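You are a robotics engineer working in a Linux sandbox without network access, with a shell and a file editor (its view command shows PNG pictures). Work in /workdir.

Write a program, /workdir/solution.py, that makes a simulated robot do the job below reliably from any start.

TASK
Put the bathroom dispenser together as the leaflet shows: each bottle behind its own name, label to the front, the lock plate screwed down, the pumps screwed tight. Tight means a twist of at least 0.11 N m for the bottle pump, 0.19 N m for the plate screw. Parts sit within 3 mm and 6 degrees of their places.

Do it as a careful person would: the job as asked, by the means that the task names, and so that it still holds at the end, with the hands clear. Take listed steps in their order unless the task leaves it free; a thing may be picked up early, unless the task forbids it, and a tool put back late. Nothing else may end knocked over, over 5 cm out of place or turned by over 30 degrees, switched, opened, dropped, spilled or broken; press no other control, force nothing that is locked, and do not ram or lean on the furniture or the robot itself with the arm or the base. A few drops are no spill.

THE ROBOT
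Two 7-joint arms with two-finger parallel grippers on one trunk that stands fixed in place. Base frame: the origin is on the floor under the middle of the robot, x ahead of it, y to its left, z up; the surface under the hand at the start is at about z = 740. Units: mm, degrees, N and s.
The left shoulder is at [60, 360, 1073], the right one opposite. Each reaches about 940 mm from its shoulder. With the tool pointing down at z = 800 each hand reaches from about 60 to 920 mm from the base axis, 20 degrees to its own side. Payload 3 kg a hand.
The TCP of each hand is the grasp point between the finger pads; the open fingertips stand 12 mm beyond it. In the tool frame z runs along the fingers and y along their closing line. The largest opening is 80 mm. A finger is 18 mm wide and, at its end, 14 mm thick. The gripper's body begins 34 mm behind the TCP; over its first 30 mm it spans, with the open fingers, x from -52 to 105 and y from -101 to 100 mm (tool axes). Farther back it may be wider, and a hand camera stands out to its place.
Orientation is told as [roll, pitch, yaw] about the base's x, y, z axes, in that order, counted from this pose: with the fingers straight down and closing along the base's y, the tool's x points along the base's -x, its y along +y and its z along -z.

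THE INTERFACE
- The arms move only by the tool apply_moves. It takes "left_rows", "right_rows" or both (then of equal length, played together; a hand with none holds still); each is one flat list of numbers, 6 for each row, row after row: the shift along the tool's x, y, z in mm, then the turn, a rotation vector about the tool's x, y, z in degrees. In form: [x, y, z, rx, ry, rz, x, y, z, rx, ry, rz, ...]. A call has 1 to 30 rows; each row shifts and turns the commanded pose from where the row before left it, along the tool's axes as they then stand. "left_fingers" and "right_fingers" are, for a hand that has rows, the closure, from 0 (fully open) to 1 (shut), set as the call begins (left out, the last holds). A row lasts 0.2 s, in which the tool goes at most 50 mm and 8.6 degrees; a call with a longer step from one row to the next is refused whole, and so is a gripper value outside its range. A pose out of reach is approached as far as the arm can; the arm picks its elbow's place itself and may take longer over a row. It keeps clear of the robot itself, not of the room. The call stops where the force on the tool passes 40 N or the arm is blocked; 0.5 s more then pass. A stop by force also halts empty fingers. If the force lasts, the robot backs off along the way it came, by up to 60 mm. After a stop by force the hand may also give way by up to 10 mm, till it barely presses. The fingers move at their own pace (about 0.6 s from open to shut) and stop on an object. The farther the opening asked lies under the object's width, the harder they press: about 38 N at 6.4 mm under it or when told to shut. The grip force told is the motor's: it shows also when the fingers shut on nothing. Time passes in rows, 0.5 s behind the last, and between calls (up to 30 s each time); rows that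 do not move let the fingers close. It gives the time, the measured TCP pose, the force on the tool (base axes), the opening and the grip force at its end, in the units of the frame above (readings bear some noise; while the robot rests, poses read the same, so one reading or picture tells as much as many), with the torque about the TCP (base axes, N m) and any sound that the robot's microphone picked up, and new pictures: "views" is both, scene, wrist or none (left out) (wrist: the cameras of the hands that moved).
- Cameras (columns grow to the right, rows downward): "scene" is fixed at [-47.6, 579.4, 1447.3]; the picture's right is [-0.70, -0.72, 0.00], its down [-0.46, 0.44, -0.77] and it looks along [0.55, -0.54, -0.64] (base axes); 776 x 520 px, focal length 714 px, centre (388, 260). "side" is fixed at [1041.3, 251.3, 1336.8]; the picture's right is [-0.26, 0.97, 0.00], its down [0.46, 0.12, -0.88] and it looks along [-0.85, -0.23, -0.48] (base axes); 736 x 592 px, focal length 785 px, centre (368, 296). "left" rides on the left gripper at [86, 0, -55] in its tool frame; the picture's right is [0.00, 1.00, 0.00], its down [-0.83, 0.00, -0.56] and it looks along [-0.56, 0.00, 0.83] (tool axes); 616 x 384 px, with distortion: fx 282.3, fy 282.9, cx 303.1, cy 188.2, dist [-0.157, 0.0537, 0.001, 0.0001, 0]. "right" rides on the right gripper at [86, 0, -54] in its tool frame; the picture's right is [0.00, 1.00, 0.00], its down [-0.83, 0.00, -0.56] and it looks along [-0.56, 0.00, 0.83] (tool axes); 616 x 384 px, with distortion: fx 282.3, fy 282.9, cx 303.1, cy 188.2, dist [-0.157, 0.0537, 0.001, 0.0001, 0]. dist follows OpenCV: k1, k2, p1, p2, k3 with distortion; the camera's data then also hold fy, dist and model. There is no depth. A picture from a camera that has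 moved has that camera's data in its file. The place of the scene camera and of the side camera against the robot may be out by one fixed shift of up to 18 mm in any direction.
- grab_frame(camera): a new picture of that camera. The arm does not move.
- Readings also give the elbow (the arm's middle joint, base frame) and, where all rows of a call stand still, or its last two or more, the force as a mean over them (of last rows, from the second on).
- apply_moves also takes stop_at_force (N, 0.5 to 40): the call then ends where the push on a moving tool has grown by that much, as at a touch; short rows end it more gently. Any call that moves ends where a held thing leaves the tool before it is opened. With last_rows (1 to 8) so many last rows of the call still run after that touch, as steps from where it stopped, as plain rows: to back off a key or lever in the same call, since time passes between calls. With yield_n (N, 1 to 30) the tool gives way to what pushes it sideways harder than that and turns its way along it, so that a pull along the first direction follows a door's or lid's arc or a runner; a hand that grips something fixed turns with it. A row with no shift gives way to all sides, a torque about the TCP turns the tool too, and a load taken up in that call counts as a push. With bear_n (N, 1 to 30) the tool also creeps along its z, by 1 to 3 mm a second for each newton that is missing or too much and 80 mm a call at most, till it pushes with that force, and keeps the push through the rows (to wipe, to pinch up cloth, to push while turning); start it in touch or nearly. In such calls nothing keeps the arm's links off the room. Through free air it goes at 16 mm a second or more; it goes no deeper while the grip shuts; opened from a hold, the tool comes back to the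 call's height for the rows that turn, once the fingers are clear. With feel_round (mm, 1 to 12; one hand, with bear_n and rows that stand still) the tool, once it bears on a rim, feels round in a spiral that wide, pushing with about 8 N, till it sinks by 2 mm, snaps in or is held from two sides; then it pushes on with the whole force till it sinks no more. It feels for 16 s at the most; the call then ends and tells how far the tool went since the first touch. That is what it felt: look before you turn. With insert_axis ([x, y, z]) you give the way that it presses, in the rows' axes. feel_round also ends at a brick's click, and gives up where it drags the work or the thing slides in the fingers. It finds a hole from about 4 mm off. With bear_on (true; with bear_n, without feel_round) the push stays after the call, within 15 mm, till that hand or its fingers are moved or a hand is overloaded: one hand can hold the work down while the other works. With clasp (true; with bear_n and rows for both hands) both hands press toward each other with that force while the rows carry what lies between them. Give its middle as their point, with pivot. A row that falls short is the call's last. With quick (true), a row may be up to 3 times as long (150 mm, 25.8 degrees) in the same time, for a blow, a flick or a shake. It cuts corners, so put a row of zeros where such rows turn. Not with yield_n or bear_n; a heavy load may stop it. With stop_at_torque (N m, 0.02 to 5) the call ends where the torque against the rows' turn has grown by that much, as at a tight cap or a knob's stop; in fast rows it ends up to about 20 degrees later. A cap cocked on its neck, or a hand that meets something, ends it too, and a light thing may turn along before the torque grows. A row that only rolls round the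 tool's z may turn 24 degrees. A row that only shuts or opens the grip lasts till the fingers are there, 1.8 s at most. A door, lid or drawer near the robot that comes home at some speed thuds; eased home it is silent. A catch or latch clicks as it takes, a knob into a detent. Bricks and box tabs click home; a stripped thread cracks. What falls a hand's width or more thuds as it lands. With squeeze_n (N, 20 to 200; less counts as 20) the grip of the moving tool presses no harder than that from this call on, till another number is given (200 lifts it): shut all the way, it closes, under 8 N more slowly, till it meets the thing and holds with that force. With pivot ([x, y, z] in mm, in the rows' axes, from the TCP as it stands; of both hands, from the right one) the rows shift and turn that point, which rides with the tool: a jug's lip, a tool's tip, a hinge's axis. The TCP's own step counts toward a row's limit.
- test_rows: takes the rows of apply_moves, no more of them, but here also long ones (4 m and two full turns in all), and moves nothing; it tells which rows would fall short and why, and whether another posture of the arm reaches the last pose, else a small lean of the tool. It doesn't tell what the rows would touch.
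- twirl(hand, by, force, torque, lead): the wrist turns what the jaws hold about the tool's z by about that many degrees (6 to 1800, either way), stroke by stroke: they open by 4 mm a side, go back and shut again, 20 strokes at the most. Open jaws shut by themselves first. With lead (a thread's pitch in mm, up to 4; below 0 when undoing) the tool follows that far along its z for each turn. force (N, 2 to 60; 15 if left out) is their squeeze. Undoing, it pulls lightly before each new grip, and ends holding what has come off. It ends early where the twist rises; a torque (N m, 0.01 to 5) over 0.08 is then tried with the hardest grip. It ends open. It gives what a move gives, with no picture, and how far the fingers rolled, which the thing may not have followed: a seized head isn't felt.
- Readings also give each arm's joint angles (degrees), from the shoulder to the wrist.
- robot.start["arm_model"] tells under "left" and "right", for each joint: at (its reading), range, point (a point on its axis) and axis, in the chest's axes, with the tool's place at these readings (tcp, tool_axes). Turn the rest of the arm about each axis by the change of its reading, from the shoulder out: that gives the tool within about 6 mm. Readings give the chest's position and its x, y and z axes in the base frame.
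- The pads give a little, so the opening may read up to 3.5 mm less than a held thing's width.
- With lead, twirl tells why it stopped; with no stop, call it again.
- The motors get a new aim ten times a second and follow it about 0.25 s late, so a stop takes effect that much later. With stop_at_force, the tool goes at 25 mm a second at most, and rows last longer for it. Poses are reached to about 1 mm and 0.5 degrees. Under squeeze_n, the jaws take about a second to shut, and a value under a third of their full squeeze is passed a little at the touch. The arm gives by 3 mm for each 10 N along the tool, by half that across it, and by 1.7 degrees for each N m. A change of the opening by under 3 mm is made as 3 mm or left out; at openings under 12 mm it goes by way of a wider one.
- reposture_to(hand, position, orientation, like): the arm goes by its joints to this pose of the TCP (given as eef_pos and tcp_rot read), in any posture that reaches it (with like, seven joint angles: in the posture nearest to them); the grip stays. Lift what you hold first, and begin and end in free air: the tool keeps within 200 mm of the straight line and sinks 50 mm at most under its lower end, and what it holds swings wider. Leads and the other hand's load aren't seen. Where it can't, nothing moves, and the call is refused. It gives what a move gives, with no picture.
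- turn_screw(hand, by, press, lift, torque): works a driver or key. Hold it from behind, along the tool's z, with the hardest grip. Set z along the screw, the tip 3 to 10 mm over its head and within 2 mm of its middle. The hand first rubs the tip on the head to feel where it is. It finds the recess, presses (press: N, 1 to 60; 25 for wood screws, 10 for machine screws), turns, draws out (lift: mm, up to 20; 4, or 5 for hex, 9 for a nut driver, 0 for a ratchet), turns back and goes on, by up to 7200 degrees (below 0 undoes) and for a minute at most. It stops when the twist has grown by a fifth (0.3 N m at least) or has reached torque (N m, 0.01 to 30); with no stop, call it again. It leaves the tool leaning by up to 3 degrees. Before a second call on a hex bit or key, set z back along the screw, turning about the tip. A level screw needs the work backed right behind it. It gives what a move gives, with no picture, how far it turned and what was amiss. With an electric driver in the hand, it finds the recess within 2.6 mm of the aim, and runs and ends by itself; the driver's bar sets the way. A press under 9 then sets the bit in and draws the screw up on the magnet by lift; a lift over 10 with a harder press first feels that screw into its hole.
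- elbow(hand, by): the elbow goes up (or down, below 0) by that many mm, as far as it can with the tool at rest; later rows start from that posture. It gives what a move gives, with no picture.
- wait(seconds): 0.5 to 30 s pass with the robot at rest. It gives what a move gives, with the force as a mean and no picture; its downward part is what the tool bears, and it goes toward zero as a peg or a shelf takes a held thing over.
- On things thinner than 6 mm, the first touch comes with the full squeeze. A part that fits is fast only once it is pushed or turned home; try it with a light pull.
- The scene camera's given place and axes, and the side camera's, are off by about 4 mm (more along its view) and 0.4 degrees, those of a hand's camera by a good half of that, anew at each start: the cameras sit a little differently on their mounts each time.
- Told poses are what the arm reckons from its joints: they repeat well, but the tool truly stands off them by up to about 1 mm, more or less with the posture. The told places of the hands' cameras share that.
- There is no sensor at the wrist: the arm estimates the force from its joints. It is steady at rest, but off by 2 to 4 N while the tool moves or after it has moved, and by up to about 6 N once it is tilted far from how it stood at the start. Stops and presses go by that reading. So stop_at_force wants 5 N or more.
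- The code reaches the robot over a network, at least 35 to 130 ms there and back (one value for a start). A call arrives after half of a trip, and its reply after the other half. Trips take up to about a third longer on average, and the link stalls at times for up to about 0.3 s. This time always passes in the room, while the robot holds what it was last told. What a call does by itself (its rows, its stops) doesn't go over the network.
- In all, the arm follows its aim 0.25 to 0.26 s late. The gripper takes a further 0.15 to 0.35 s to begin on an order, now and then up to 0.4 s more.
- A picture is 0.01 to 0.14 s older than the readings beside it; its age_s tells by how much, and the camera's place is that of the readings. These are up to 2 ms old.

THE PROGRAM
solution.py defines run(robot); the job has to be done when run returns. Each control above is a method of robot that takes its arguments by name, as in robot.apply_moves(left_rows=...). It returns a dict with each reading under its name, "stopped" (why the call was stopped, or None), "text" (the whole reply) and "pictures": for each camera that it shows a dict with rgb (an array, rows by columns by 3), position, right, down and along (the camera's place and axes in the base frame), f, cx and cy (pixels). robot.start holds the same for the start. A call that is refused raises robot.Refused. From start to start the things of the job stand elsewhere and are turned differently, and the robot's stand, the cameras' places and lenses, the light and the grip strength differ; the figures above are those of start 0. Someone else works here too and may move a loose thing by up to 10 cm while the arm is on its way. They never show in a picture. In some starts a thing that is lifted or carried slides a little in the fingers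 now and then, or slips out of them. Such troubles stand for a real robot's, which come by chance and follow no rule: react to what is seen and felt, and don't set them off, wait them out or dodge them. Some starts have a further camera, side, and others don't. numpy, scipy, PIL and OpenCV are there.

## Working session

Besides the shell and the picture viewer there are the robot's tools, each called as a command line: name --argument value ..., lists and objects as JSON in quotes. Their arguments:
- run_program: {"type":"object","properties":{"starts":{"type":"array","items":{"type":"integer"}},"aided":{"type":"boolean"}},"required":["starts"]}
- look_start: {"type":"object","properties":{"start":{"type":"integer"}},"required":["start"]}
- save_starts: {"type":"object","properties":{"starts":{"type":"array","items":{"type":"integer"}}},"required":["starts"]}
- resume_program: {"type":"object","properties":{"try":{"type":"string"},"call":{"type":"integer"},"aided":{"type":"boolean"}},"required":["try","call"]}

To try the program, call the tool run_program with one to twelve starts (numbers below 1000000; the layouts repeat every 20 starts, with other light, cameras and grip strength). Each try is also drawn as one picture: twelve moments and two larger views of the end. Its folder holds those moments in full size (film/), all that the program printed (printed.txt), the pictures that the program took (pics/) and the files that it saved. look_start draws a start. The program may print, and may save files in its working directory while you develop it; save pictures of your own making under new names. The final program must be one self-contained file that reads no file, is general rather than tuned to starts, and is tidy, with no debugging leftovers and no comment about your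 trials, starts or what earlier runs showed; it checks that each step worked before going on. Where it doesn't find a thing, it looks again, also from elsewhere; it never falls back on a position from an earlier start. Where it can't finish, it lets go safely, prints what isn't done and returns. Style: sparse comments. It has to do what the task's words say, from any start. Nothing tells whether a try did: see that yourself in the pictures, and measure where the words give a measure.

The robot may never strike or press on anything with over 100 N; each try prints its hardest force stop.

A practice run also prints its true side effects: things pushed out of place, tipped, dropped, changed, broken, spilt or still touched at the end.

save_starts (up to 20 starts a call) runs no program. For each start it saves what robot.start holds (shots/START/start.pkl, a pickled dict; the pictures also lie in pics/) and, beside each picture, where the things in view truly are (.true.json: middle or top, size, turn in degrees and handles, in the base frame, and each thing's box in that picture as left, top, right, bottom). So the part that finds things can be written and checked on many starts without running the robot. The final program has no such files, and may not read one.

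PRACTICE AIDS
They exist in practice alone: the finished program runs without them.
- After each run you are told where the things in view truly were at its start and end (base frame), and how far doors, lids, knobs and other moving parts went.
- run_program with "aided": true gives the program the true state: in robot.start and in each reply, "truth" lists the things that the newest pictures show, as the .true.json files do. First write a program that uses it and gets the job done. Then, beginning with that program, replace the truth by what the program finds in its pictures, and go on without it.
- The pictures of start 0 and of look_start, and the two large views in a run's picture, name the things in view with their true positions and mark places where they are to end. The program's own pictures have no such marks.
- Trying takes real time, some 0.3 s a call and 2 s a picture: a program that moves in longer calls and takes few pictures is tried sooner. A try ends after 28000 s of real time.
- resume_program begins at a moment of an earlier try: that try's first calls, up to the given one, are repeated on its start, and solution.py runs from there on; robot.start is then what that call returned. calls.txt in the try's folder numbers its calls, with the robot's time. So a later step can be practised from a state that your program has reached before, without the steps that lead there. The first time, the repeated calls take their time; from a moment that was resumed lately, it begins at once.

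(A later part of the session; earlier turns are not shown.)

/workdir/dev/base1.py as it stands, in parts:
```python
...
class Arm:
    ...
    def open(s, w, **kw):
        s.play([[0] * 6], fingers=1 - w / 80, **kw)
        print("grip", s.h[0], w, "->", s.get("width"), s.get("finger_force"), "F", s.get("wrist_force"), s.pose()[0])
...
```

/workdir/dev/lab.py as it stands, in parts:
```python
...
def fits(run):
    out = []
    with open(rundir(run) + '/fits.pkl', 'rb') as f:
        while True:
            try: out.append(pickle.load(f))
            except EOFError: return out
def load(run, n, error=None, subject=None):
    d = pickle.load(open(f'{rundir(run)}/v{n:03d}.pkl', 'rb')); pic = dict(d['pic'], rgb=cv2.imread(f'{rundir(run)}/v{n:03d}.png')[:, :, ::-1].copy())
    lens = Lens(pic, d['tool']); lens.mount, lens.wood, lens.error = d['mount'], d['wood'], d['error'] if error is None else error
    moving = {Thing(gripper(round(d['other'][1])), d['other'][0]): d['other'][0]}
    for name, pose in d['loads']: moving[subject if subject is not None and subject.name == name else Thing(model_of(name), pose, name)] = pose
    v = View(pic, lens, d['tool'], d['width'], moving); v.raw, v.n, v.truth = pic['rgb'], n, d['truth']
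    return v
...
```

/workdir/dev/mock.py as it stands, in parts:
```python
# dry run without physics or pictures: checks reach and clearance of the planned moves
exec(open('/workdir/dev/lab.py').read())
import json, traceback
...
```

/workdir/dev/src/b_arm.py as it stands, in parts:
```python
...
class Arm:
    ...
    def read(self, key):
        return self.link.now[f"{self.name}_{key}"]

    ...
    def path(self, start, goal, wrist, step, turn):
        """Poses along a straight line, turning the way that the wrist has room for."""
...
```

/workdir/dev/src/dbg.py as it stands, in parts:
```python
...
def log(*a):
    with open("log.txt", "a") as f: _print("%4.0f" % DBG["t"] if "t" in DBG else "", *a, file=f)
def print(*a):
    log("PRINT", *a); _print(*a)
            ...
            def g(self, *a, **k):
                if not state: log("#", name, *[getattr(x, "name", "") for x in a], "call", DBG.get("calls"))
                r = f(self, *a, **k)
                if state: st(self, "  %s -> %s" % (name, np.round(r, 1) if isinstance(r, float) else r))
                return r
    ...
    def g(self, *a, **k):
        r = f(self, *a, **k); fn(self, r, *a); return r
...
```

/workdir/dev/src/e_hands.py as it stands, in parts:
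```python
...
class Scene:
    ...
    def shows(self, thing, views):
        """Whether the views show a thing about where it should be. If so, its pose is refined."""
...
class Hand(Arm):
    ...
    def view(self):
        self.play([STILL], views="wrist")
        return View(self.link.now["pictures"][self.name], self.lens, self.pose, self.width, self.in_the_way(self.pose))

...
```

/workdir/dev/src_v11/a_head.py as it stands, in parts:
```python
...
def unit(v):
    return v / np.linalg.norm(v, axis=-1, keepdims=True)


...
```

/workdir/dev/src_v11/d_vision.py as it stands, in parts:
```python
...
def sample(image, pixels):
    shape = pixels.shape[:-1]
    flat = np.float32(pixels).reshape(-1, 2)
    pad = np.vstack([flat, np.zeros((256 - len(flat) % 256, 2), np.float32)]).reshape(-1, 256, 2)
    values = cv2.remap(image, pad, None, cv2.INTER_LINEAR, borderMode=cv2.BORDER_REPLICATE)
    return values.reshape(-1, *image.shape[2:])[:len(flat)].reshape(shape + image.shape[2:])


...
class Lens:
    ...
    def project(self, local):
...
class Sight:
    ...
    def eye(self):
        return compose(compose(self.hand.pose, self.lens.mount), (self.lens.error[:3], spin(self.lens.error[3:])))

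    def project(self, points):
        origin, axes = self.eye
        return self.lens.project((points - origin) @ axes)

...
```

View /workdir/viz/m1.png

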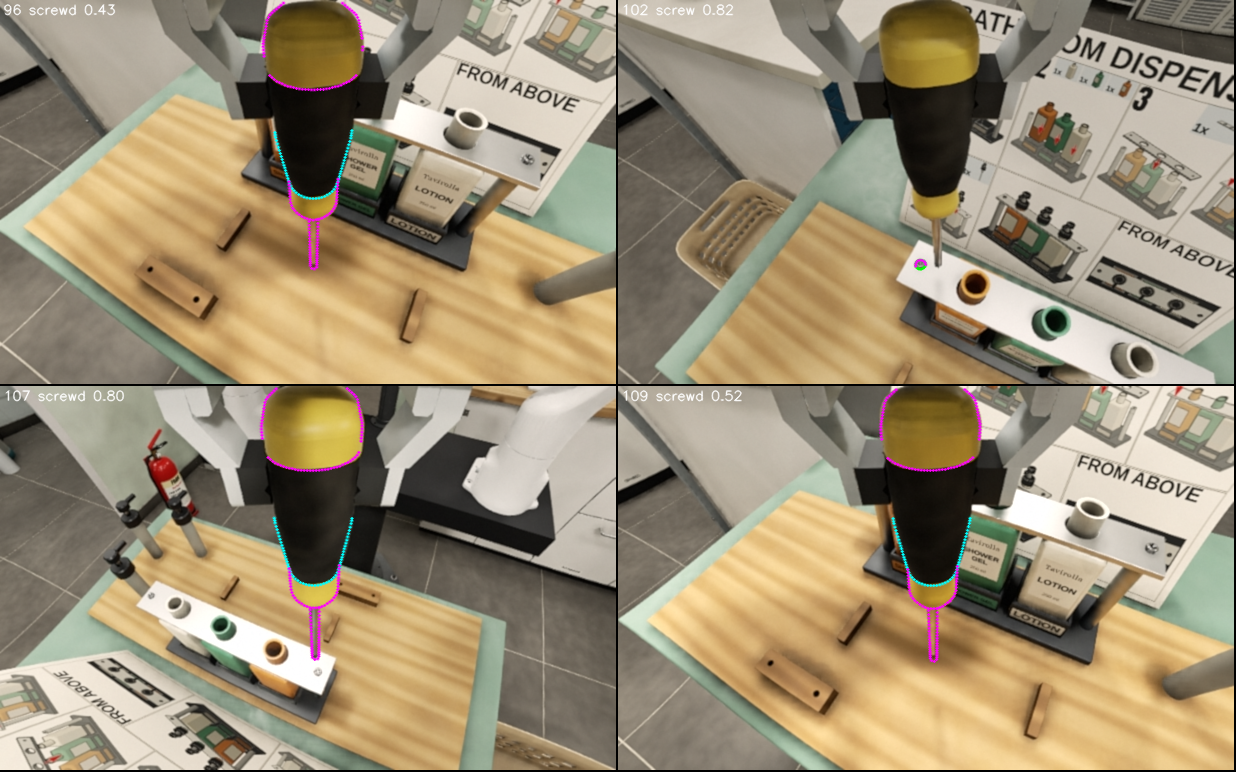

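```bash
cd /workdir; grep -E "fit bit" runs/051_start77/log.txt | cut -c1-120; python3 - <<'E'
import cv2, numpy as np
ims=[]
for n in (96,99,100,102,104,109):
    im=cv2.imread(f'/workdir/runs/051_start77/v{n:03d}.png')[190:290,275:355]
    ims.append(cv2.resize(im,None,fx=3,fy=3,interpolation=cv2.INTER_CUBIC))
import glob,pickle
row2=[]
for r in (73,78,79,80,81,82):
    L=[l for l in open(f'/workdir/runs/051_start{r}/log.txt') if 'fit bit' in l][0]
    n=int(L.split()[4][1:]); im=cv2.imread(f'/workdir/runs/051_start{r}/v{n:03d}.png')[190:290,275:355]
    row2.append(cv2.resize(im,None,fx=3,fy=3,interpolation=cv2.INTER_CUBIC))
cv2.imwrite('/workdir/viz/m1.png',np.vstack([np.hstack(ims),np.hstack(row2)]))
E
grep -h "fit bit" runs/05*/log.txt | awk '{print $1,$4}' | awk '{if($1!=p){if(p)printf "%s ",m; m=0}; p=$1; v=substr($2,2)+0; if(v>m)m=v}' | fold -w 200; grep -n "^BIT" -A4 dev/src/c_shapes.py
```

```text
 863   fit bit        m0.89 v83 [549.4   1.7 791.1] yaw 70.2 tilt 179.8 d [-0.3 -0.2 -0. ] 0.0  
 863   fit bit        m0.89 v83 [549.3   1.7 791.1] yaw 70.2 tilt 179.8 d [ 1.5 -0.8  0. ] 0.0  
 863   fit bit        m0.89 v83 [549.4   1.7 791.1] yaw 70.2 tilt 179.8 d [-2.2  0.5 -0. ] 0.0  
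 863   fit bit        m0.89 v83 [549.3   1.7 791.1] yaw 70.2 tilt 179.8 d [ 3.4 -1.5  0. ] 0.0  
 863   fit bit        m0.89 v83 [549.4   1.7 791.1] yaw 70.2 tilt 179.8 d [-4.   1.2 -0. ] 0.0  
1035   fit bit        m0.38 v99 [554.2  -0.4 790.1] yaw 116.9 tilt 179.8 d [ 4.8 -2.2  0. ] 0.0  
1035   fit bit        m0.38 v99 [554.7  -0.1 790.1] yaw 116.9 tilt 179.8 d [ 3.5 -2.8  0. ] 0.0  
1035   fit bit        m0.36 v99 [553.5  -0.7 790.1] yaw 116.9 tilt 179.8 d [ 5.8 -1.6  0. ] 0.0  
1035   fit bit        m0.36 v99 [555.6   0.3 790.1] yaw 116.9 tilt 179.8 d [ 2.5 -3.3 -0. ] 0.0  
1035   fit bit        m0.32 v99 [545.8  -0.6 790. ] yaw 116.9 tilt 179.8 d [-0.1 -0.6 -0. ] 0.0  
1201   fit bit        m0.32 v109 [551.4  -0.9 790.1] yaw 117.1 tilt 179.3 d [ 3.1 -2.5  0. ] 0.0  
1201   fit bit        m0.32 v109 [551.6  -0.8 790.1] yaw 117.1 tilt 179.3 d [ 1.5 -3.3 -0.1] 0.0  
1201   fit bit        m0.32 v109 [550.5  -1.3 790.1] yaw 117.1 tilt 179.3 d [ 4.  -2.   0.1] 0.0  
1201   fit bit        m0.31 v109 [552.2  -0.4 790.1] yaw 117.1 tilt 179.3 d [ 0.3 -3.8 -0.1] 0.0  
1201   fit bit        m0.26 v109 [545.1  -3.9 789.8] yaw 117.1 tilt 179.3 d [ 0.3 -3.7 -0.1] 0.0  
0.8 0.82 0.88 0.78 0.81 0.74 0.77 0.83 0.88 0.82 0.52 0.82 0.8 0.85 0.89 0.38 0.32 0.88 0.91 0.89 0.82 0.56 0.9 0.77 0.62 0.82 357:BIT = Model([rod([(-40, 2.7), (-10.5, 2.7)], tone=-1), rod([(-10.5, 2.7), (-6.5, 2.7), (-0.5, 0.3)], tone=-1)])
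```

View /workdir/viz/m1.png

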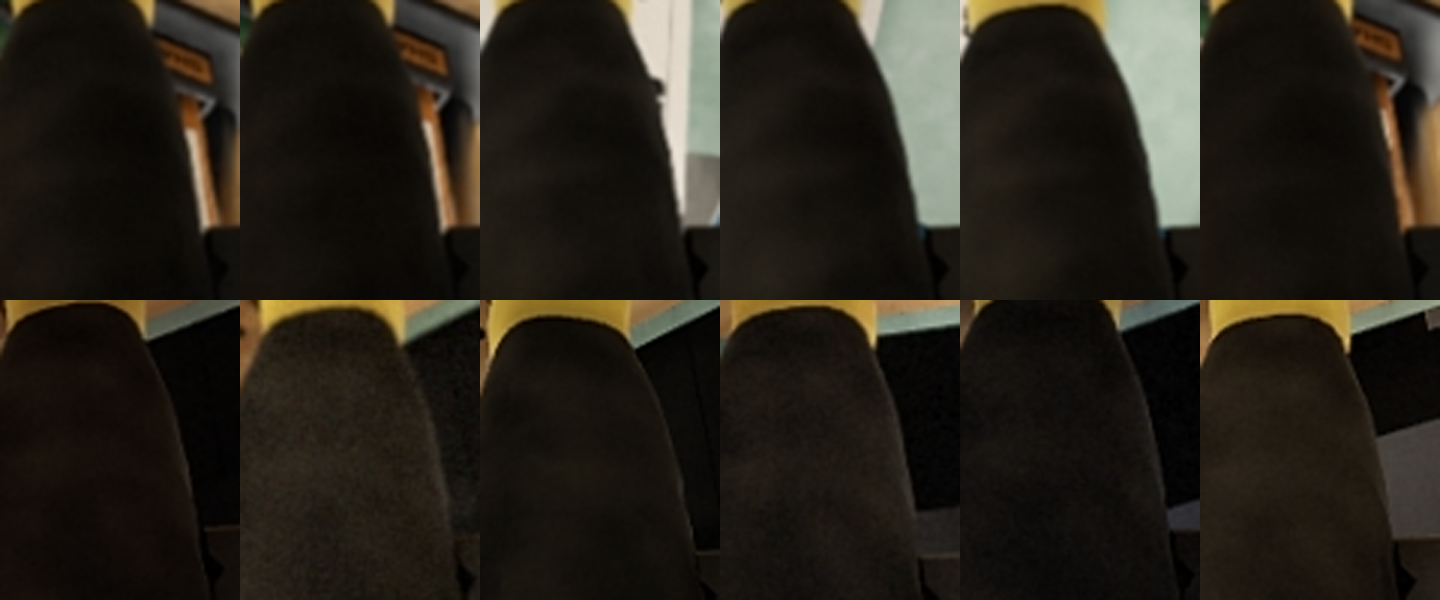

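```bash
cd /workdir; cat dev/src/d_vision.py
```

```text
# ---------------------------------------------------------------- vision

# log(green / red) and log(blue / green), counted from the board's wood
HUES = {"wood": (0, 0), "shadow": (-0.08, -0.15), "plain": (0.21, 0.37), "table": (0.41, 0.28),
        "green": (0.66, 0.15), "orange": (-0.17, -0.42), "yellow": (0.15, -0.24)}
PAD_THICKNESS = 9.4
GOOD_MATCH, SURE_MATCH = 0.45, 0.72
PRINTED = 0.09
NEAR, WIDE = (6, 4, 3, 2, 2), (12, 9, 6, 4, 3, 2, 2)


def ramp(value, low, high):
    return np.clip((value - low) / (high - low), 0, 1)


def sample(image, pixels):
    shape = pixels.shape[:-1]
    flat = np.float32(pixels).reshape(-1, 2)
    pad = np.vstack([flat, np.zeros((256 - len(flat) % 256, 2), np.float32)]).reshape(-1, 256, 2)
    values = cv2.remap(image, pad, None, cv2.INTER_LINEAR, borderMode=cv2.BORDER_REPLICATE)
    return values.reshape(-1, *image.shape[2:])[:len(flat)].reshape(shape + image.shape[2:])


def camera_pose(picture):
    axes = np.column_stack([picture[k] for k in ("right", "down", "along")])
    return vec(*picture["position"]), Rotation.from_matrix(axes).as_matrix()


class Lens:
    """One hand's camera, with what is learned about it: the error of its mount, and how it sees the wood."""

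    def __init__(self, picture, tool):
        self.mount = compose(inverse(tool), camera_pose(picture))
        self.focal, self.centre = vec(picture["f"], picture.get("fy", picture["f"])), vec(picture["cx"], picture["cy"])
        self.distortion = picture.get("dist", [0] * 5)
        self.size = vec(*picture["rgb"].shape[1::-1])
        self.error = np.zeros(6)
        self.wood = None

    def project(self, local):
        depth = np.maximum(local[..., 2], 0.4 * np.linalg.norm(local, axis=-1))
        x, y = local[..., 0] / depth, local[..., 1] / depth
        k1, k2, p1, p2, k3 = self.distortion
        r2 = x * x + y * y
        gain = 1 + r2 * (k1 + r2 * (k2 + r2 * k3))
        x, y = x * gain + 2 * p1 * x * y + p2 * (r2 + 2 * x * x), y * gain + p1 * (r2 + 2 * y * y) + 2 * p2 * x * y
        return np.stack([x, y], -1) * self.focal + self.centre


class Sight:
    """What a hand's camera takes in with the tool at a pose. `moving` maps things in the way to their poses."""

    def __init__(self, lens, tool, opening, moving):
        self.lens, self.opening = lens, opening
        self.hand = Thing(gripper(round(opening), False), tool)
        self.moving = {thing: Thing(thing.model, pose) for thing, pose in moving.items()}

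    @property
    def eye(self):
        return compose(compose(self.hand.pose, self.lens.mount), (self.lens.error[:3], spin(self.lens.error[3:])))

    def project(self, points):
        origin, axes = self.eye
        return self.lens.project((points - origin) @ axes)

    def framed(self, pixels, margin=3):
        return np.all((pixels > margin) & (pixels < self.lens.size - margin), axis=-1)

    def blinds(self, others, subject=None):
        moving = [copy for thing, copy in self.moving.items() if thing is not subject]
        return [self.hand, *moving, *(thing for thing in others if thing is not subject)]

    def sees(self, points, others=(), subject=None, grow=1.0):
        seen, origin = self.framed(self.project(points)), self.eye[0]
        for thing in self.blinds(others, subject):
            if seen.any():
                seen[seen] = ~thing.hides(origin, points[seen], grow)
        return seen


class View(Sight):
    """A picture, with a map for each colour."""

    def __init__(self, picture, lens, tool, opening, moving):
        super().__init__(lens, (tool[0], camera_pose(picture)[1] @ lens.mount[1].T), opening, moving)
        smooth = cv2.GaussianBlur(np.float32(picture["rgb"]), (0, 0), 0.8) + 3
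        red, green, blue = smooth.transpose(2, 0, 1)
        warm = (green > 0.6 * red) & (green < 0.88 * red) & (blue > 0.45 * green) & (blue < 0.78 * green) & (red > 50)
        if lens.wood is None or warm.mean() > 0.2:
            lens.wood = np.median(smooth[warm], axis=0) if warm.any() else vec(150, 115, 74)
        self.rgb = np.float32(smooth / lens.wood[1])
        logs = np.log(smooth / lens.wood)
        self.shade = np.float32(logs[..., 1])
        a, b = logs[..., 1] - logs[..., 0], logs[..., 2] - logs[..., 1]
        cost = np.stack([2 * (a - u) ** 2 + (b - v) ** 2 for u, v in HUES.values()]) / 0.04
        odds = np.exp(cost.min(0) - cost)
        black, hues = ramp(-self.shade, 1.1, 1.5), dict(zip(HUES, odds / odds.sum(0)))
        maps = {name: share * (1 - black) for name, share in hues.items()}
        maps["steel"] = ramp(a + b, 0.06, 0.36) * (1 - hues["green"])
        maps["wood"] += maps.pop("shadow")
        maps["dark"] = np.maximum(maps["plain"] * ramp(-self.shade, 0.0, 0.5), black)
        maps["light"] = maps["plain"] * ramp(self.shade, -0.3, 0.15)
        maps["grey"] = maps["plain"] + black
        self.maps = {name: np.float32(share) for name, share in maps.items()}

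    def open_area(self, others, colour, level):
        """Where the picture can show a colour at a height: not behind known things, nor in front of like ones."""
        area = np.ones(self.shade.shape, np.uint8)
        for thing in self.blinds(others):
            for solid in thing.model.solids:
                corners = carry(thing.pose, solid.corners)
                if not alike(solid.colour, colour):
                    if corners[:, 2].max() < level:
                        continue
                    corners[:, 2] = np.maximum(corners[:, 2], level)
                pixels = self.project(np.vstack([corners, (corners + corners[::-1]) / 2]))
                if solid is not PALM and self.framed(pixels, -150).any():
                    cv2.fillConvexPoly(area, cv2.convexHull(np.int32(pixels)), 0)
        return np.float32(cv2.erode(area, np.ones((3, 3), np.uint8)))


def alike(colour, other):
    pair = {colour, other}
    return colour is None or colour == other != "wood" or pair <= {"light", "grey", "dark", "steel"} and pair != {"light", "dark"}


def share_of(colour, points, views, others=(), subject=None):
    """The colour's share at those of the points that the views show."""
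    shares = [sample(view.maps[colour], view.project(points))[view.sees(points, others, subject)] for view in views]
    return np.concatenate(shares)


def lettering(view, points):
    """How much dark print a grid of points shows."""
    patch = sample(view.shade, view.project(points))
    return float(np.percentile(cv2.morphologyEx(patch, cv2.MORPH_BLACKHAT, np.ones((9, 9))), 92))


def search(model, stances, views, centre, half, others, fineness=50):
    """Slides the model's spots over the level plane through `centre`. Returns three (score, pose) for each stance."""
    colours, weights, points = zip(*[(colour, weight / len(points), point)
                                     for colour, weight, points in model.spots for point in points])
    radius = np.linalg.norm(points, axis=1).max()
    cell = float(np.clip(radius / fineness, 1.5, 5))
    pad = int(radius / cell) + 2
    nx, ny = (2 * int(h / cell) + 1 for h in half)
    grid = lattice(np.arange(nx + 2 * pad) - nx // 2 - pad, np.arange(ny + 2 * pad) - ny // 2 - pad, 0) * cell
    grid = grid.reshape(nx + 2 * pad, -1, 3) + centre

    @lru_cache(None)
    def layer(colour, z):
        total, count = 0.03, 0.1
        for view in views:
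            pixels = view.project(grid + Z * z)
            seen = sample(view.open_area(others, colour, centre[2] + z), pixels) * view.framed(pixels)
            total, count = total + seen * sample(view.maps[colour], pixels), count + seen
        return np.float32(total / count)

    found = []
    for tilt, height, yaws in stances:
        tilted = np.array(points) @ tilt.T
        layers = [np.float32(weight) * layer(colour, 3 * round((height + z) / 3)) for colour, weight, z in zip(colours, weights, tilted[:, 2])]
        scores = np.zeros((len(yaws), nx, ny), np.float32)
        for score, yaw in zip(scores, yaws):
            for values, (i, j) in zip(layers, np.int32(np.rint(pad + tilted @ spin(Z * yaw)[:2].T / cell)).tolist()):
                score += values[i:i + nx, j:j + ny]
        top = scores.max(0)
        found.append([])
        for _ in range(3):
            i, j = np.unravel_index(top.argmax(), top.shape)
            found[-1].append((top[i, j], (grid[i + pad, j + pad] + Z * height, spin(Z * yaws[scores[:, i, j].argmax()]) @ tilt)))
            cv2.circle(top, (int(j), int(i)), 4, -9, -1)
    return found


def outline(thing, view, others=()):
    """Visible points of a thing's edges in its own frame, their outward directions in the picture, their tones."""
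    pose = thing.pose
    to_camera = compose(inverse(view.eye), pose)
    eye = inverse(to_camera)[0]
    loops = [(rim, tone, None) for rim, tone in (*thing.model.rims, *thing.model.details * (norm(eye) < 150))]
    for solid in thing.model.solids:
        local = carry(to_camera, solid.corners)
        if solid.outlined and local[:, 2].min() > 5:
            hull = cv2.convexHull(np.float32(1000 * local[:, :2] / local[:, 2:]), returnPoints=False)[:, 0]
            against_room = thing.crosswise and solid.tone != STEEL
            loops.append((solid.corners[hull], 0 if against_room else solid.tone, solid))
    found = [(np.zeros((0, 3)), np.zeros((0, 2)), np.zeros(0))]
    for loop, tone, owner in loops:
        loop = np.vstack([loop, loop[:1]])
        pixels = view.lens.project(carry(to_camera, loop))
        run = np.concatenate([[0], np.cumsum(np.linalg.norm(np.diff(pixels, axis=0), axis=1))])
        n = int(np.clip(run[-1] / 3, 16, 150))
        marks = (np.arange(n) + 0.5) / n * run[-1]
        points, before, after = (np.column_stack([np.interp((marks + d) % run[-1], run, loop[:, k]) for k in range(3)])
                                 for d in (0, -1, 1))
        along = unit(view.lens.project(carry(to_camera, after)) - view.lens.project(carry(to_camera, before)) + 1e-9)
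        turning = np.sign(np.sum(pixels[:-1, 0] * pixels[1:, 1] - pixels[1:, 0] * pixels[:-1, 1]))
        keep = np.ones(n, bool)
        for solid in thing.model.solids:
            if solid is not owner:
                same = owner is not None and solid.colour == owner.colour
                keep &= ~solid.crossed(eye, points, far=9 if same else 1, grow=0.6 if same else -0.3)
        found.append((points[keep], turning * along[keep, ::-1] * (1, -1), np.full(keep.sum(), tone)))
    points, outward, tones = (np.concatenate(column) for column in zip(*found))
    seen = view.sees(carry(pose, points), others, thing)
    return points[seen], outward[seen], tones[seen]


def seams(view):
    """The outline of the lines where the black pads meet the fingers."""
    y = view.opening / 2 + PAD_THICKNESS
    points = np.vstack([lattice(np.linspace(-7, 6, 16), (-y, y), -5), lattice(9, (-y, y), np.linspace(-3, 8, 16))])
    ahead = points + np.repeat([X, -Z], 32, axis=0)
    along = unit(view.project(carry(view.hand.pose, ahead)) - view.project(carry(view.hand.pose, points)))
    across = along[:, ::-1] * (1, -1)
    return points, across * np.sign(across[:, :1] * points[:, 1:2]), -np.ones(len(points))


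def nearest_edges(view, pixels, outward, tones, reach):
    """For each outline point: how far off the likeliest edge lies, and how strong it is."""
    steps = np.arange(-reach - 1, reach + 1.01, 0.5)
    profiles = [sample(image, pixels[:, None] + steps[:, None] * outward[:, None]) for image in (view.rgb, view.maps["steel"])]
    drop, steel = (profile[:, :-2] - profile[:, 2:] for profile in profiles)
    contrast = np.linalg.norm(drop, axis=-1)
    kinds = {1: 1.3 * drop[..., 2], -1: -0.8 * (drop[..., 0] + drop[..., 1]), STEEL: steel + contrast / 4,
             SHINY: np.maximum(1.3 * drop[..., 2], 0.4 * steel + contrast / 4)}
    strength = np.select([tones[:, None] == tone for tone in kinds], list(kinds.values()), contrast)
    left, middle, right = strength[:, :-2], strength[:, 1:-1], strength[:, 2:]
    peaks = np.where((middle >= left) & (middle >= right), np.maximum(middle, 0), 0)
    k = (np.sqrt(peaks) * np.exp(-0.5 * (steps[2:-2] / reach) ** 2)).argmax(1)
    rows = np.arange(len(k))
    left, middle, right = left[rows, k], middle[rows, k], right[rows, k]
    between = np.clip((right - left) / (2 * (2 * middle - left - right) + 1e-6), -0.5, 0.5)
    return steps[2:-2][k] + 0.5 * between, peaks[rows, k]


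def fit(thing, views, others=(), play=FLAT, frame=LEVEL, reaches=NEAR, lens=None):
    """Moves a thing till its edges lie on those in the views. Returns how well they match, from 0 to 1.

    `play` is how far it may shift and turn along the frame's axes. With `lens`, that one's mount is corrected too.
    """
    p, R = thing.pose
    spread = np.concatenate([play, [2, 2, 4, 0.3, 0.3, 0.3] if lens else []])
    free = np.flatnonzero(spread)
    x = np.concatenate([np.zeros(6), lens.error if lens else []])

    def misses(x):
        thing.pose = p + frame @ x[:3], spin(frame @ x[3:6]) @ R
        if lens:
            lens.error = x[6:].copy()
        return np.concatenate([((view.project(carry(owner.pose, points)) - edges) * outward).sum(1)
                               for owner, view, points, outward, edges in pairs])

    for reach in reaches:
        seen = [(thing, view, *outline(thing, view, others)) for view in views]
        count = sum(len(entry[2]) for entry in seen)
        if lens:
            seen += [(view.hand, view, *seams(view)) for view in views]
        pairs, weights = [], []
        for owner, view, points, outward, tones in seen:
            world = carry(owner.pose, points)
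            near = 170 / np.linalg.norm(world - view.eye[0], axis=1, keepdims=True)
            pixels, zoom = view.project(world), np.clip(near, 1, 3 if owner is thing else 1)
            offset, strength = nearest_edges(view, pixels, outward * zoom, tones, reach)
            pairs.append((owner, view, points, outward / zoom, pixels + offset[:, None] * outward * zoom))
            weights.append(ramp(strength, 0.02, 0.10))
        weights, miss = np.concatenate(weights), misses(x)
        J = np.column_stack([(misses(x + 0.01 * np.eye(len(x))[k]) - miss) / 0.01 for k in free])
        step, stiffness = np.zeros(len(free)), spread[free] ** -2.0
        for _ in range(6):
            w = weights / (1 + ((miss + J @ step) / (0.3 * reach)) ** 2)
            step = -np.linalg.solve(J.T * w @ J + np.diag(stiffness), J.T * w @ miss + stiffness * x[free])
        x[free] += step
        good = weights * (np.abs(misses(x)) < 1.2)
    colours = [share for colour, weight, points in thing.model.spots if weight > 0 and (colour != "wood" or thing.model is BOARD)
               for share in share_of(colour, carry(thing.pose, points), views, others, thing)]
    thing.match = good[:count].sum() / max(count, 10) * ramp((sum(colours) + 0.3) / (len(colours) + 1), 0.08, 0.3)
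    return thing.match


class Patch:
    """A part of a picture at two pixels to the mm, as a map of what stands out from its ground."""

    def __init__(self, view, centre, half, others):
        self.view, self.scale = view, 2 * norm(centre - view.eye[0]) / view.lens.focal[0]
        self.corner = view.project(centre) - half / self.scale
        rows, columns = np.indices((2 * half + 1,) * 2)
        pixels = self.corner + np.stack([columns, rows], -1) / self.scale
        logs = np.log(sample(view.rgb, pixels))
        plates = [other for other in others if other.model is PLATE and other.contains([centre - Z * 7], -6)]
        if plates:
            top = np.zeros(rows.shape, np.uint8)
            cv2.fillConvexPoly(top, np.int32(self.project(carry(plates[0].pose, rectangle(21, 133, PLATE_THICKNESS)))), 1)
            bright = cv2.morphologyEx(np.where(top, logs[..., 1], -9), cv2.MORPH_CLOSE, np.ones((25, 25)))
            found = top * ramp(bright - logs[..., 1], 0.15, 0.6)
        else:
            paler, finer = self.relief(logs[..., 2] - logs[..., 0], 51), self.relief(logs[..., 1], 21)
            found = np.minimum(1, ramp(paler, 0.02, 0.25) + ramp(np.abs(finer), 0.03, 0.4))
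        found *= sample(view.open_area(others, "wood", centre[2]), pixels) * view.framed(pixels)
        grain = 0.1 * ((rows + columns) % 2)  # keeps faint marks from correlating well
        self.map = np.float32(found + grain)

    @staticmethod
    def relief(image, size):
        coded = np.uint8(np.clip(128 + 100 * (image - np.median(image)), 0, 255))
        return (np.float32(coded) - cv2.medianBlur(coded, size)) / 100

    def project(self, points):
        return (self.view.project(points) - self.corner) * self.scale

    def likeness(self, thing, places, half=28):
        """How well the thing's shape fits with its middle at each place."""
        shape = np.zeros((2 * half + 1,) * 2, np.uint8)
        for solid in thing.model.solids:
            corners = self.project(carry(thing.pose, solid.corners)) - self.project(thing.middle) + half
            cv2.fillConvexPoly(shape, cv2.convexHull(np.int32(16 * corners)), 255, cv2.LINE_8, 4)
        scores = cv2.matchTemplate(self.map, cv2.GaussianBlur(np.float32(shape), (0, 0), 1), cv2.TM_CCOEFF_NORMED)
        return sample(scores, self.project(places) - half)


def fit_area(thing, views, others):
    """Like `fit`, for a thing that is too small and shiny to go by its edges."""
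    patches = [Patch(view, thing.middle, 56, others) for view in views if view.sees(thing.marks, others, thing).mean() > 0.6]
    places, best = thing.middle + lattice(*[np.arange(-9, 9.1, 0.5)] * 2, 0), (0, thing.pose)
    for turn in range(-180, 180, 5 if thing.lies else 360) if patches else ():
        R = spin(Z * turn * thing.lies) @ thing.R
        ghost = Thing(thing.model, (thing.middle - R @ thing.model.middle, R))
        scores = np.mean([patch.likeness(ghost, places) for patch in patches], axis=0)
        scores -= 0.08 * (thing.found and thing.lies and abs(turn) > 45)
        if scores.max() > best[0]:
            best = scores.max(), (places[scores.argmax()] - R @ thing.model.middle, R)
    thing.match, thing.pose = ramp(best[0], 0.45, 0.95), best[1]
    return thing.match


def shank_offset(screw, view):
    """How far to one side the shank of a screw in the fingers shows against the bright plate."""
    across = np.linspace(-3.4, 3.4, 18)
    points = carry(screw.pose, lattice(0, 0, range(-15, -10)))[:, None] + across[:, None] * view.hand.R[:, 1]
    shade = sample(view.shade, view.project(points)).mean(0)
    return np.average(across, weights=ramp(shade.max() - shade, 0.15, 0.6) + 1e-3)


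def centre_of(model, guess, view, name, least=GOOD_MATCH):
    """Where a round top or hole is, whose height is known."""
    top = Thing(model, upright(guess), name)
    if fit(top, [view], (), vec(4, 4, 0, 0, 0, 0)) < least:
        raise Trouble(f"the {name} does not show where it should")
    return top.p
```

```bash
cd /workdir; python3 - <<'E'
import cv2, numpy as np
def crop(r,n): 
    im=cv2.imread(f'/workdir/runs/{r}/v{n:03d}.png')[::-1,::-1][205:290,285:345]
    return cv2.resize(im,None,fx=3.5,fy=3.5,interpolation=cv2.INTER_CUBIC)
ims=[crop('051_start77',n) for n in (83,96,99,100,104,109)]
row2=[]
for r in (73,78,79,80,81,82):
    L=[l for l in open(f'/workdir/runs/051_start{r}/log.txt') if 'fit bit' in l][0]
    row2.append(crop(f'051_start{r}',int(L.split()[4][1:])))
cv2.imwrite('/workdir/viz/m1.png',np.vstack([np.hstack(ims),np.hstack(row2)]))
E
```

```text
(no output)
```

View /workdir/viz/m1.png

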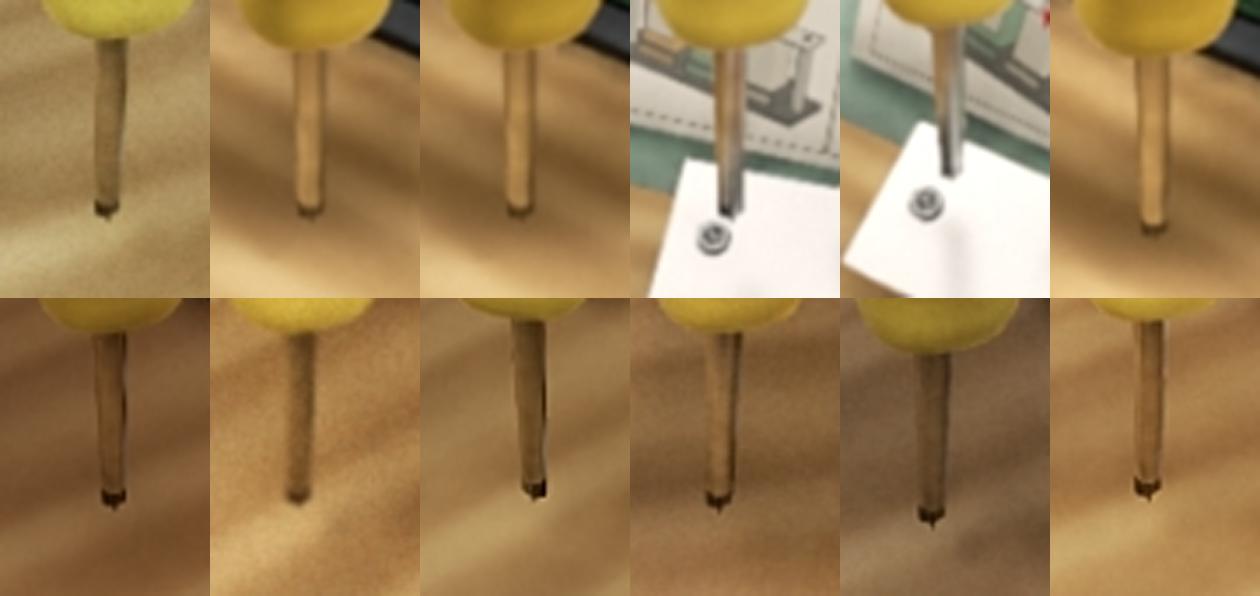

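```bash
cd /workdir; cat > dev/t42.py <<'E'
exec(open('/workdir/dev/lab.py').read())
def find_tip(guess, axes, view):
    """Where the screwdriver's black tip shows, and how clearly. Its shaft mirrors the board, darker or paler."""
    ray = unit(guess - view.eye[0])
    across = unit(np.cross(axes[:, 2], ray))
    up = np.cross(across, ray)
    v, u = np.mgrid[-14:14.1:0.25, -14:14.1:0.25]
    patch = sample(view.shade, view.project(guess + u[..., None] * across + v[..., None] * up))
    return patch, across, up
out=[]
for d in sorted(glob.glob('/workdir/runs/0[45][0-9]_start*')):
    run=os.path.basename(d)
    try: F=[f for f in fits(run) if f['name']=='bit']
    except Exception: continue
    for n in sorted({f['views'][0] for f in F}):
        fs=[f for f in F if f['views'][0]==n]
        try: v=load(run,n,fs[0]['error'])
        except Exception: continue
        best=max(fs,key=lambda f:f['match'])
        out.append((run,n,fs[0]['before'],best['after'],best['match'],fs[0]['error']))
pickle.dump(out,open('/workdir/dev/bits.pkl','wb')); print(len(out))
ims=[]
for run,n,b,a,m,e in out:
    v=load(run,n,e); patch,ac,up=find_tip(a[0] if m>0.45 else b[0],a[1],v)
    im=np.uint8(np.clip(160+150*(patch-np.median(patch)),0,255)); im=cv2.cvtColor(im,cv2.COLOR_GRAY2BGR); im[56,:6]=im[:6,56]=im[56,-6:]=im[-6:,56]=(0,0,255)
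    cv2.putText(im,'%.2f'%m,(2,108),0,0.4,(255,0,0)); ims.append(im)
while len(ims)%12: ims.append(0*ims[0])
cv2.imwrite('/workdir/viz/m1.png',np.vstack([np.hstack(ims[i:i+12]) for i in range(0,len(ims),12)]))
E
python3 dev/t42.py
```

```text
97
```

View /workdir/viz/m1.png

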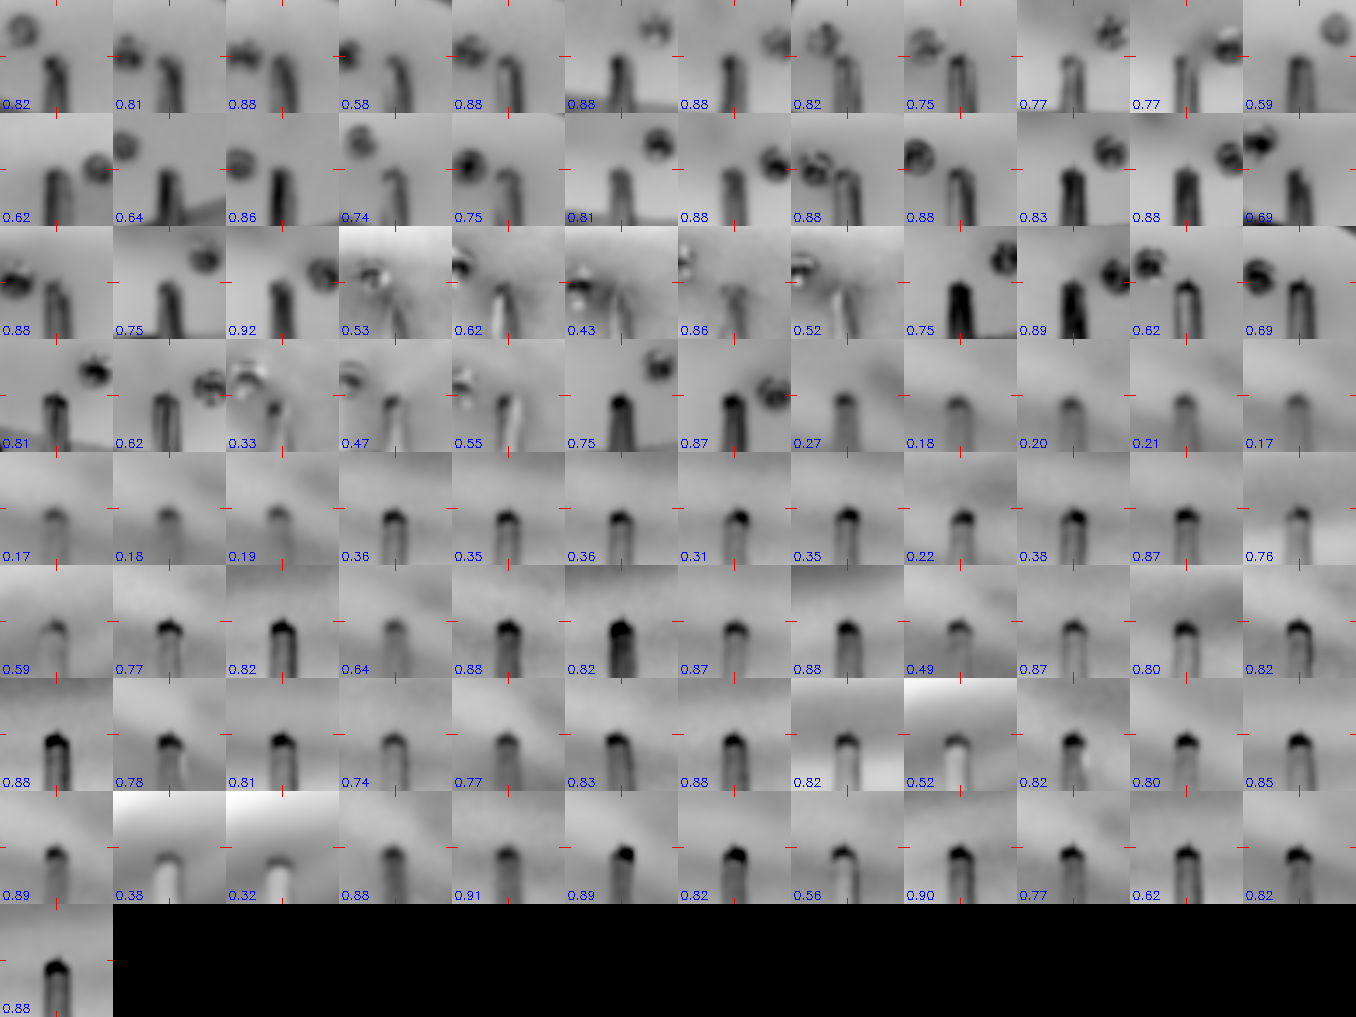

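```bash
cd /workdir; cat > dev/t42.py <<'E'
exec(open('/workdir/dev/lab.py').read())
OFF=float(sys.argv[1]) if len(sys.argv)>1 else 0.0
def tip_of(guess, axis, view):
    """Where the screwdriver's black tip shows. Its shaft mirrors the board, and may be darker or paler than that."""
    ray = unit(guess - view.eye[0])
    across = unit(np.cross(axis, ray))
    v, u = np.mgrid[-10:16.1:0.25, -13:13.1:0.25]
    points = guess + u[..., None] * across + v[..., None] * np.cross(across, ray)
    patch = sample(view.shade, view.project(points))
    v, u = v[28:-28, 28:-28] + OFF, u[28:-28, 28:-28]
    bit = np.abs(u) < np.minimum(2.7, 1.6 * v)
    shapes = [cv2.GaussianBlur(np.float32(bit & part), (0, 0), 3) for part in (v > 3, v <= 3)]
    basis, signs = np.linalg.qr(np.reshape([1 + 0 * u, u, v, *shapes], (5, -1)).T)
    shaft, cap = (cv2.matchTemplate(patch, np.float32(basis[:, k] * np.sign(signs[k, k])).reshape(u.shape), cv2.TM_CCORR) for k in (3, 4))
    i, j = np.unravel_index(np.hypot(shaft, 1.5 * np.minimum(cap, 0)).argmax(), cap.shape)
    return points[i + 40, j + 52 - 28 + 0 * i] if 0 else points[i + 12, j + 24], -cap[i, j], shaft[i, j]
out=pickle.load(open('/workdir/dev/bits.pkl','rb'))[43:]; D=[]
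for run,n,b,a,m,e in out:
    v=load(run,n,e); p,c,s=tip_of(b[0],b[1][:,2],v)
    ray=unit(b[0]-v.eye[0]); ac=unit(np.cross(b[1][:,2],ray)); up=np.cross(ac,ray)
    d=(p-a[0]); g=p-b[0]; D.append((d@ac,d@up,m))
    if m<0.65 or '-v' in sys.argv: print(run,n,'m%.2f'%m,'d %.1f %.1f'%(d@ac,d@up),'from guess %.1f %.1f'%(g@ac,g@up),'cap %.1f shaft %.1f'%(c,s))
D=np.array(D); k=D[:,2]>0.65; print(k.sum(),D[k].mean(0),D[k].std(0),abs(D[k]).max(0))
E
python3 dev/t42.py 0
```

```text
046_start37 91 m0.27 d -0.0 -0.4 from guess -0.5 -0.5 cap 8.1 shaft -6.0
046_start37 94 m0.18 d -0.1 -0.0 from guess -0.5 0.3 cap 7.1 shaft -2.2
046_start37 97 m0.20 d -0.2 -0.1 from guess -0.5 0.5 cap 7.1 shaft -2.8
046_start37 110 m0.21 d 0.0 -0.4 from guess -0.2 -0.3 cap 7.2 shaft -4.2
046_start37 113 m0.17 d -0.2 -0.4 from guess -0.5 -0.3 cap 6.4 shaft -2.1
046_start37 116 m0.17 d 0.0 -0.5 from guess -0.3 -0.2 cap 6.5 shaft -2.0
046_start37 129 m0.18 d -0.1 -0.4 from guess -0.2 -0.3 cap 6.8 shaft -2.9
046_start37 146 m0.19 d -0.1 -0.6 from guess -1.0 -0.8 cap 6.6 shaft -2.6
046_start60 75 m0.36 d -0.2 -0.3 from guess -0.5 0.2 cap 10.0 shaft -3.5
046_start60 78 m0.35 d 0.0 -0.2 from guess -0.2 0.5 cap 10.0 shaft -3.9
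046_start60 81 m0.36 d -0.0 -0.2 from guess -0.2 0.5 cap 10.3 shaft -3.9
046_start60 101 m0.31 d 0.7 -0.2 from guess 1.3 0.2 cap 10.9 shaft -3.2
046_start60 104 m0.35 d 0.2 -0.3 from guess 0.3 -0.3 cap 11.2 shaft -3.8
046_start60 117 m0.22 d 0.3 -0.2 from guess 0.7 0.5 cap 10.2 shaft -4.9
046_start60 120 m0.38 d 0.8 -0.0 from guess 0.8 0.2 cap 10.8 shaft -4.3
047_start60 103 m0.59 d 0.3 -0.6 from guess 1.0 0.2 cap 6.2 shaft -1.6
049_start37 81 m0.64 d -0.3 -0.5 from guess -0.7 -0.5 cap 6.9 shaft -3.6
049_start71 84 m0.49 d -0.5 -0.6 from guess -1.0 0.0 cap 8.6 shaft -2.2
050_start76 86 m0.52 d -1.2 -0.5 from guess -1.0 -0.0 cap 6.9 shaft 3.3
051_start77 99 m0.38 d -4.8 -2.8 from guess -0.8 0.7 cap 4.5 shaft 4.3
051_start77 109 m0.32 d -4.6 0.0 from guess -1.0 1.5 cap 5.0 shaft 4.4
051_start80 80 m0.56 d -1.2 -0.7 from guess -1.7 -0.5 cap 9.7 shaft 0.7
051_start81 85 m0.62 d 0.1 -0.4 from guess -0.5 0.3 cap 11.4 shaft -5.3
31 [-0.12 -0.22  0.84] [0.33 0.14 0.05] [1.13 0.5  0.91]
```

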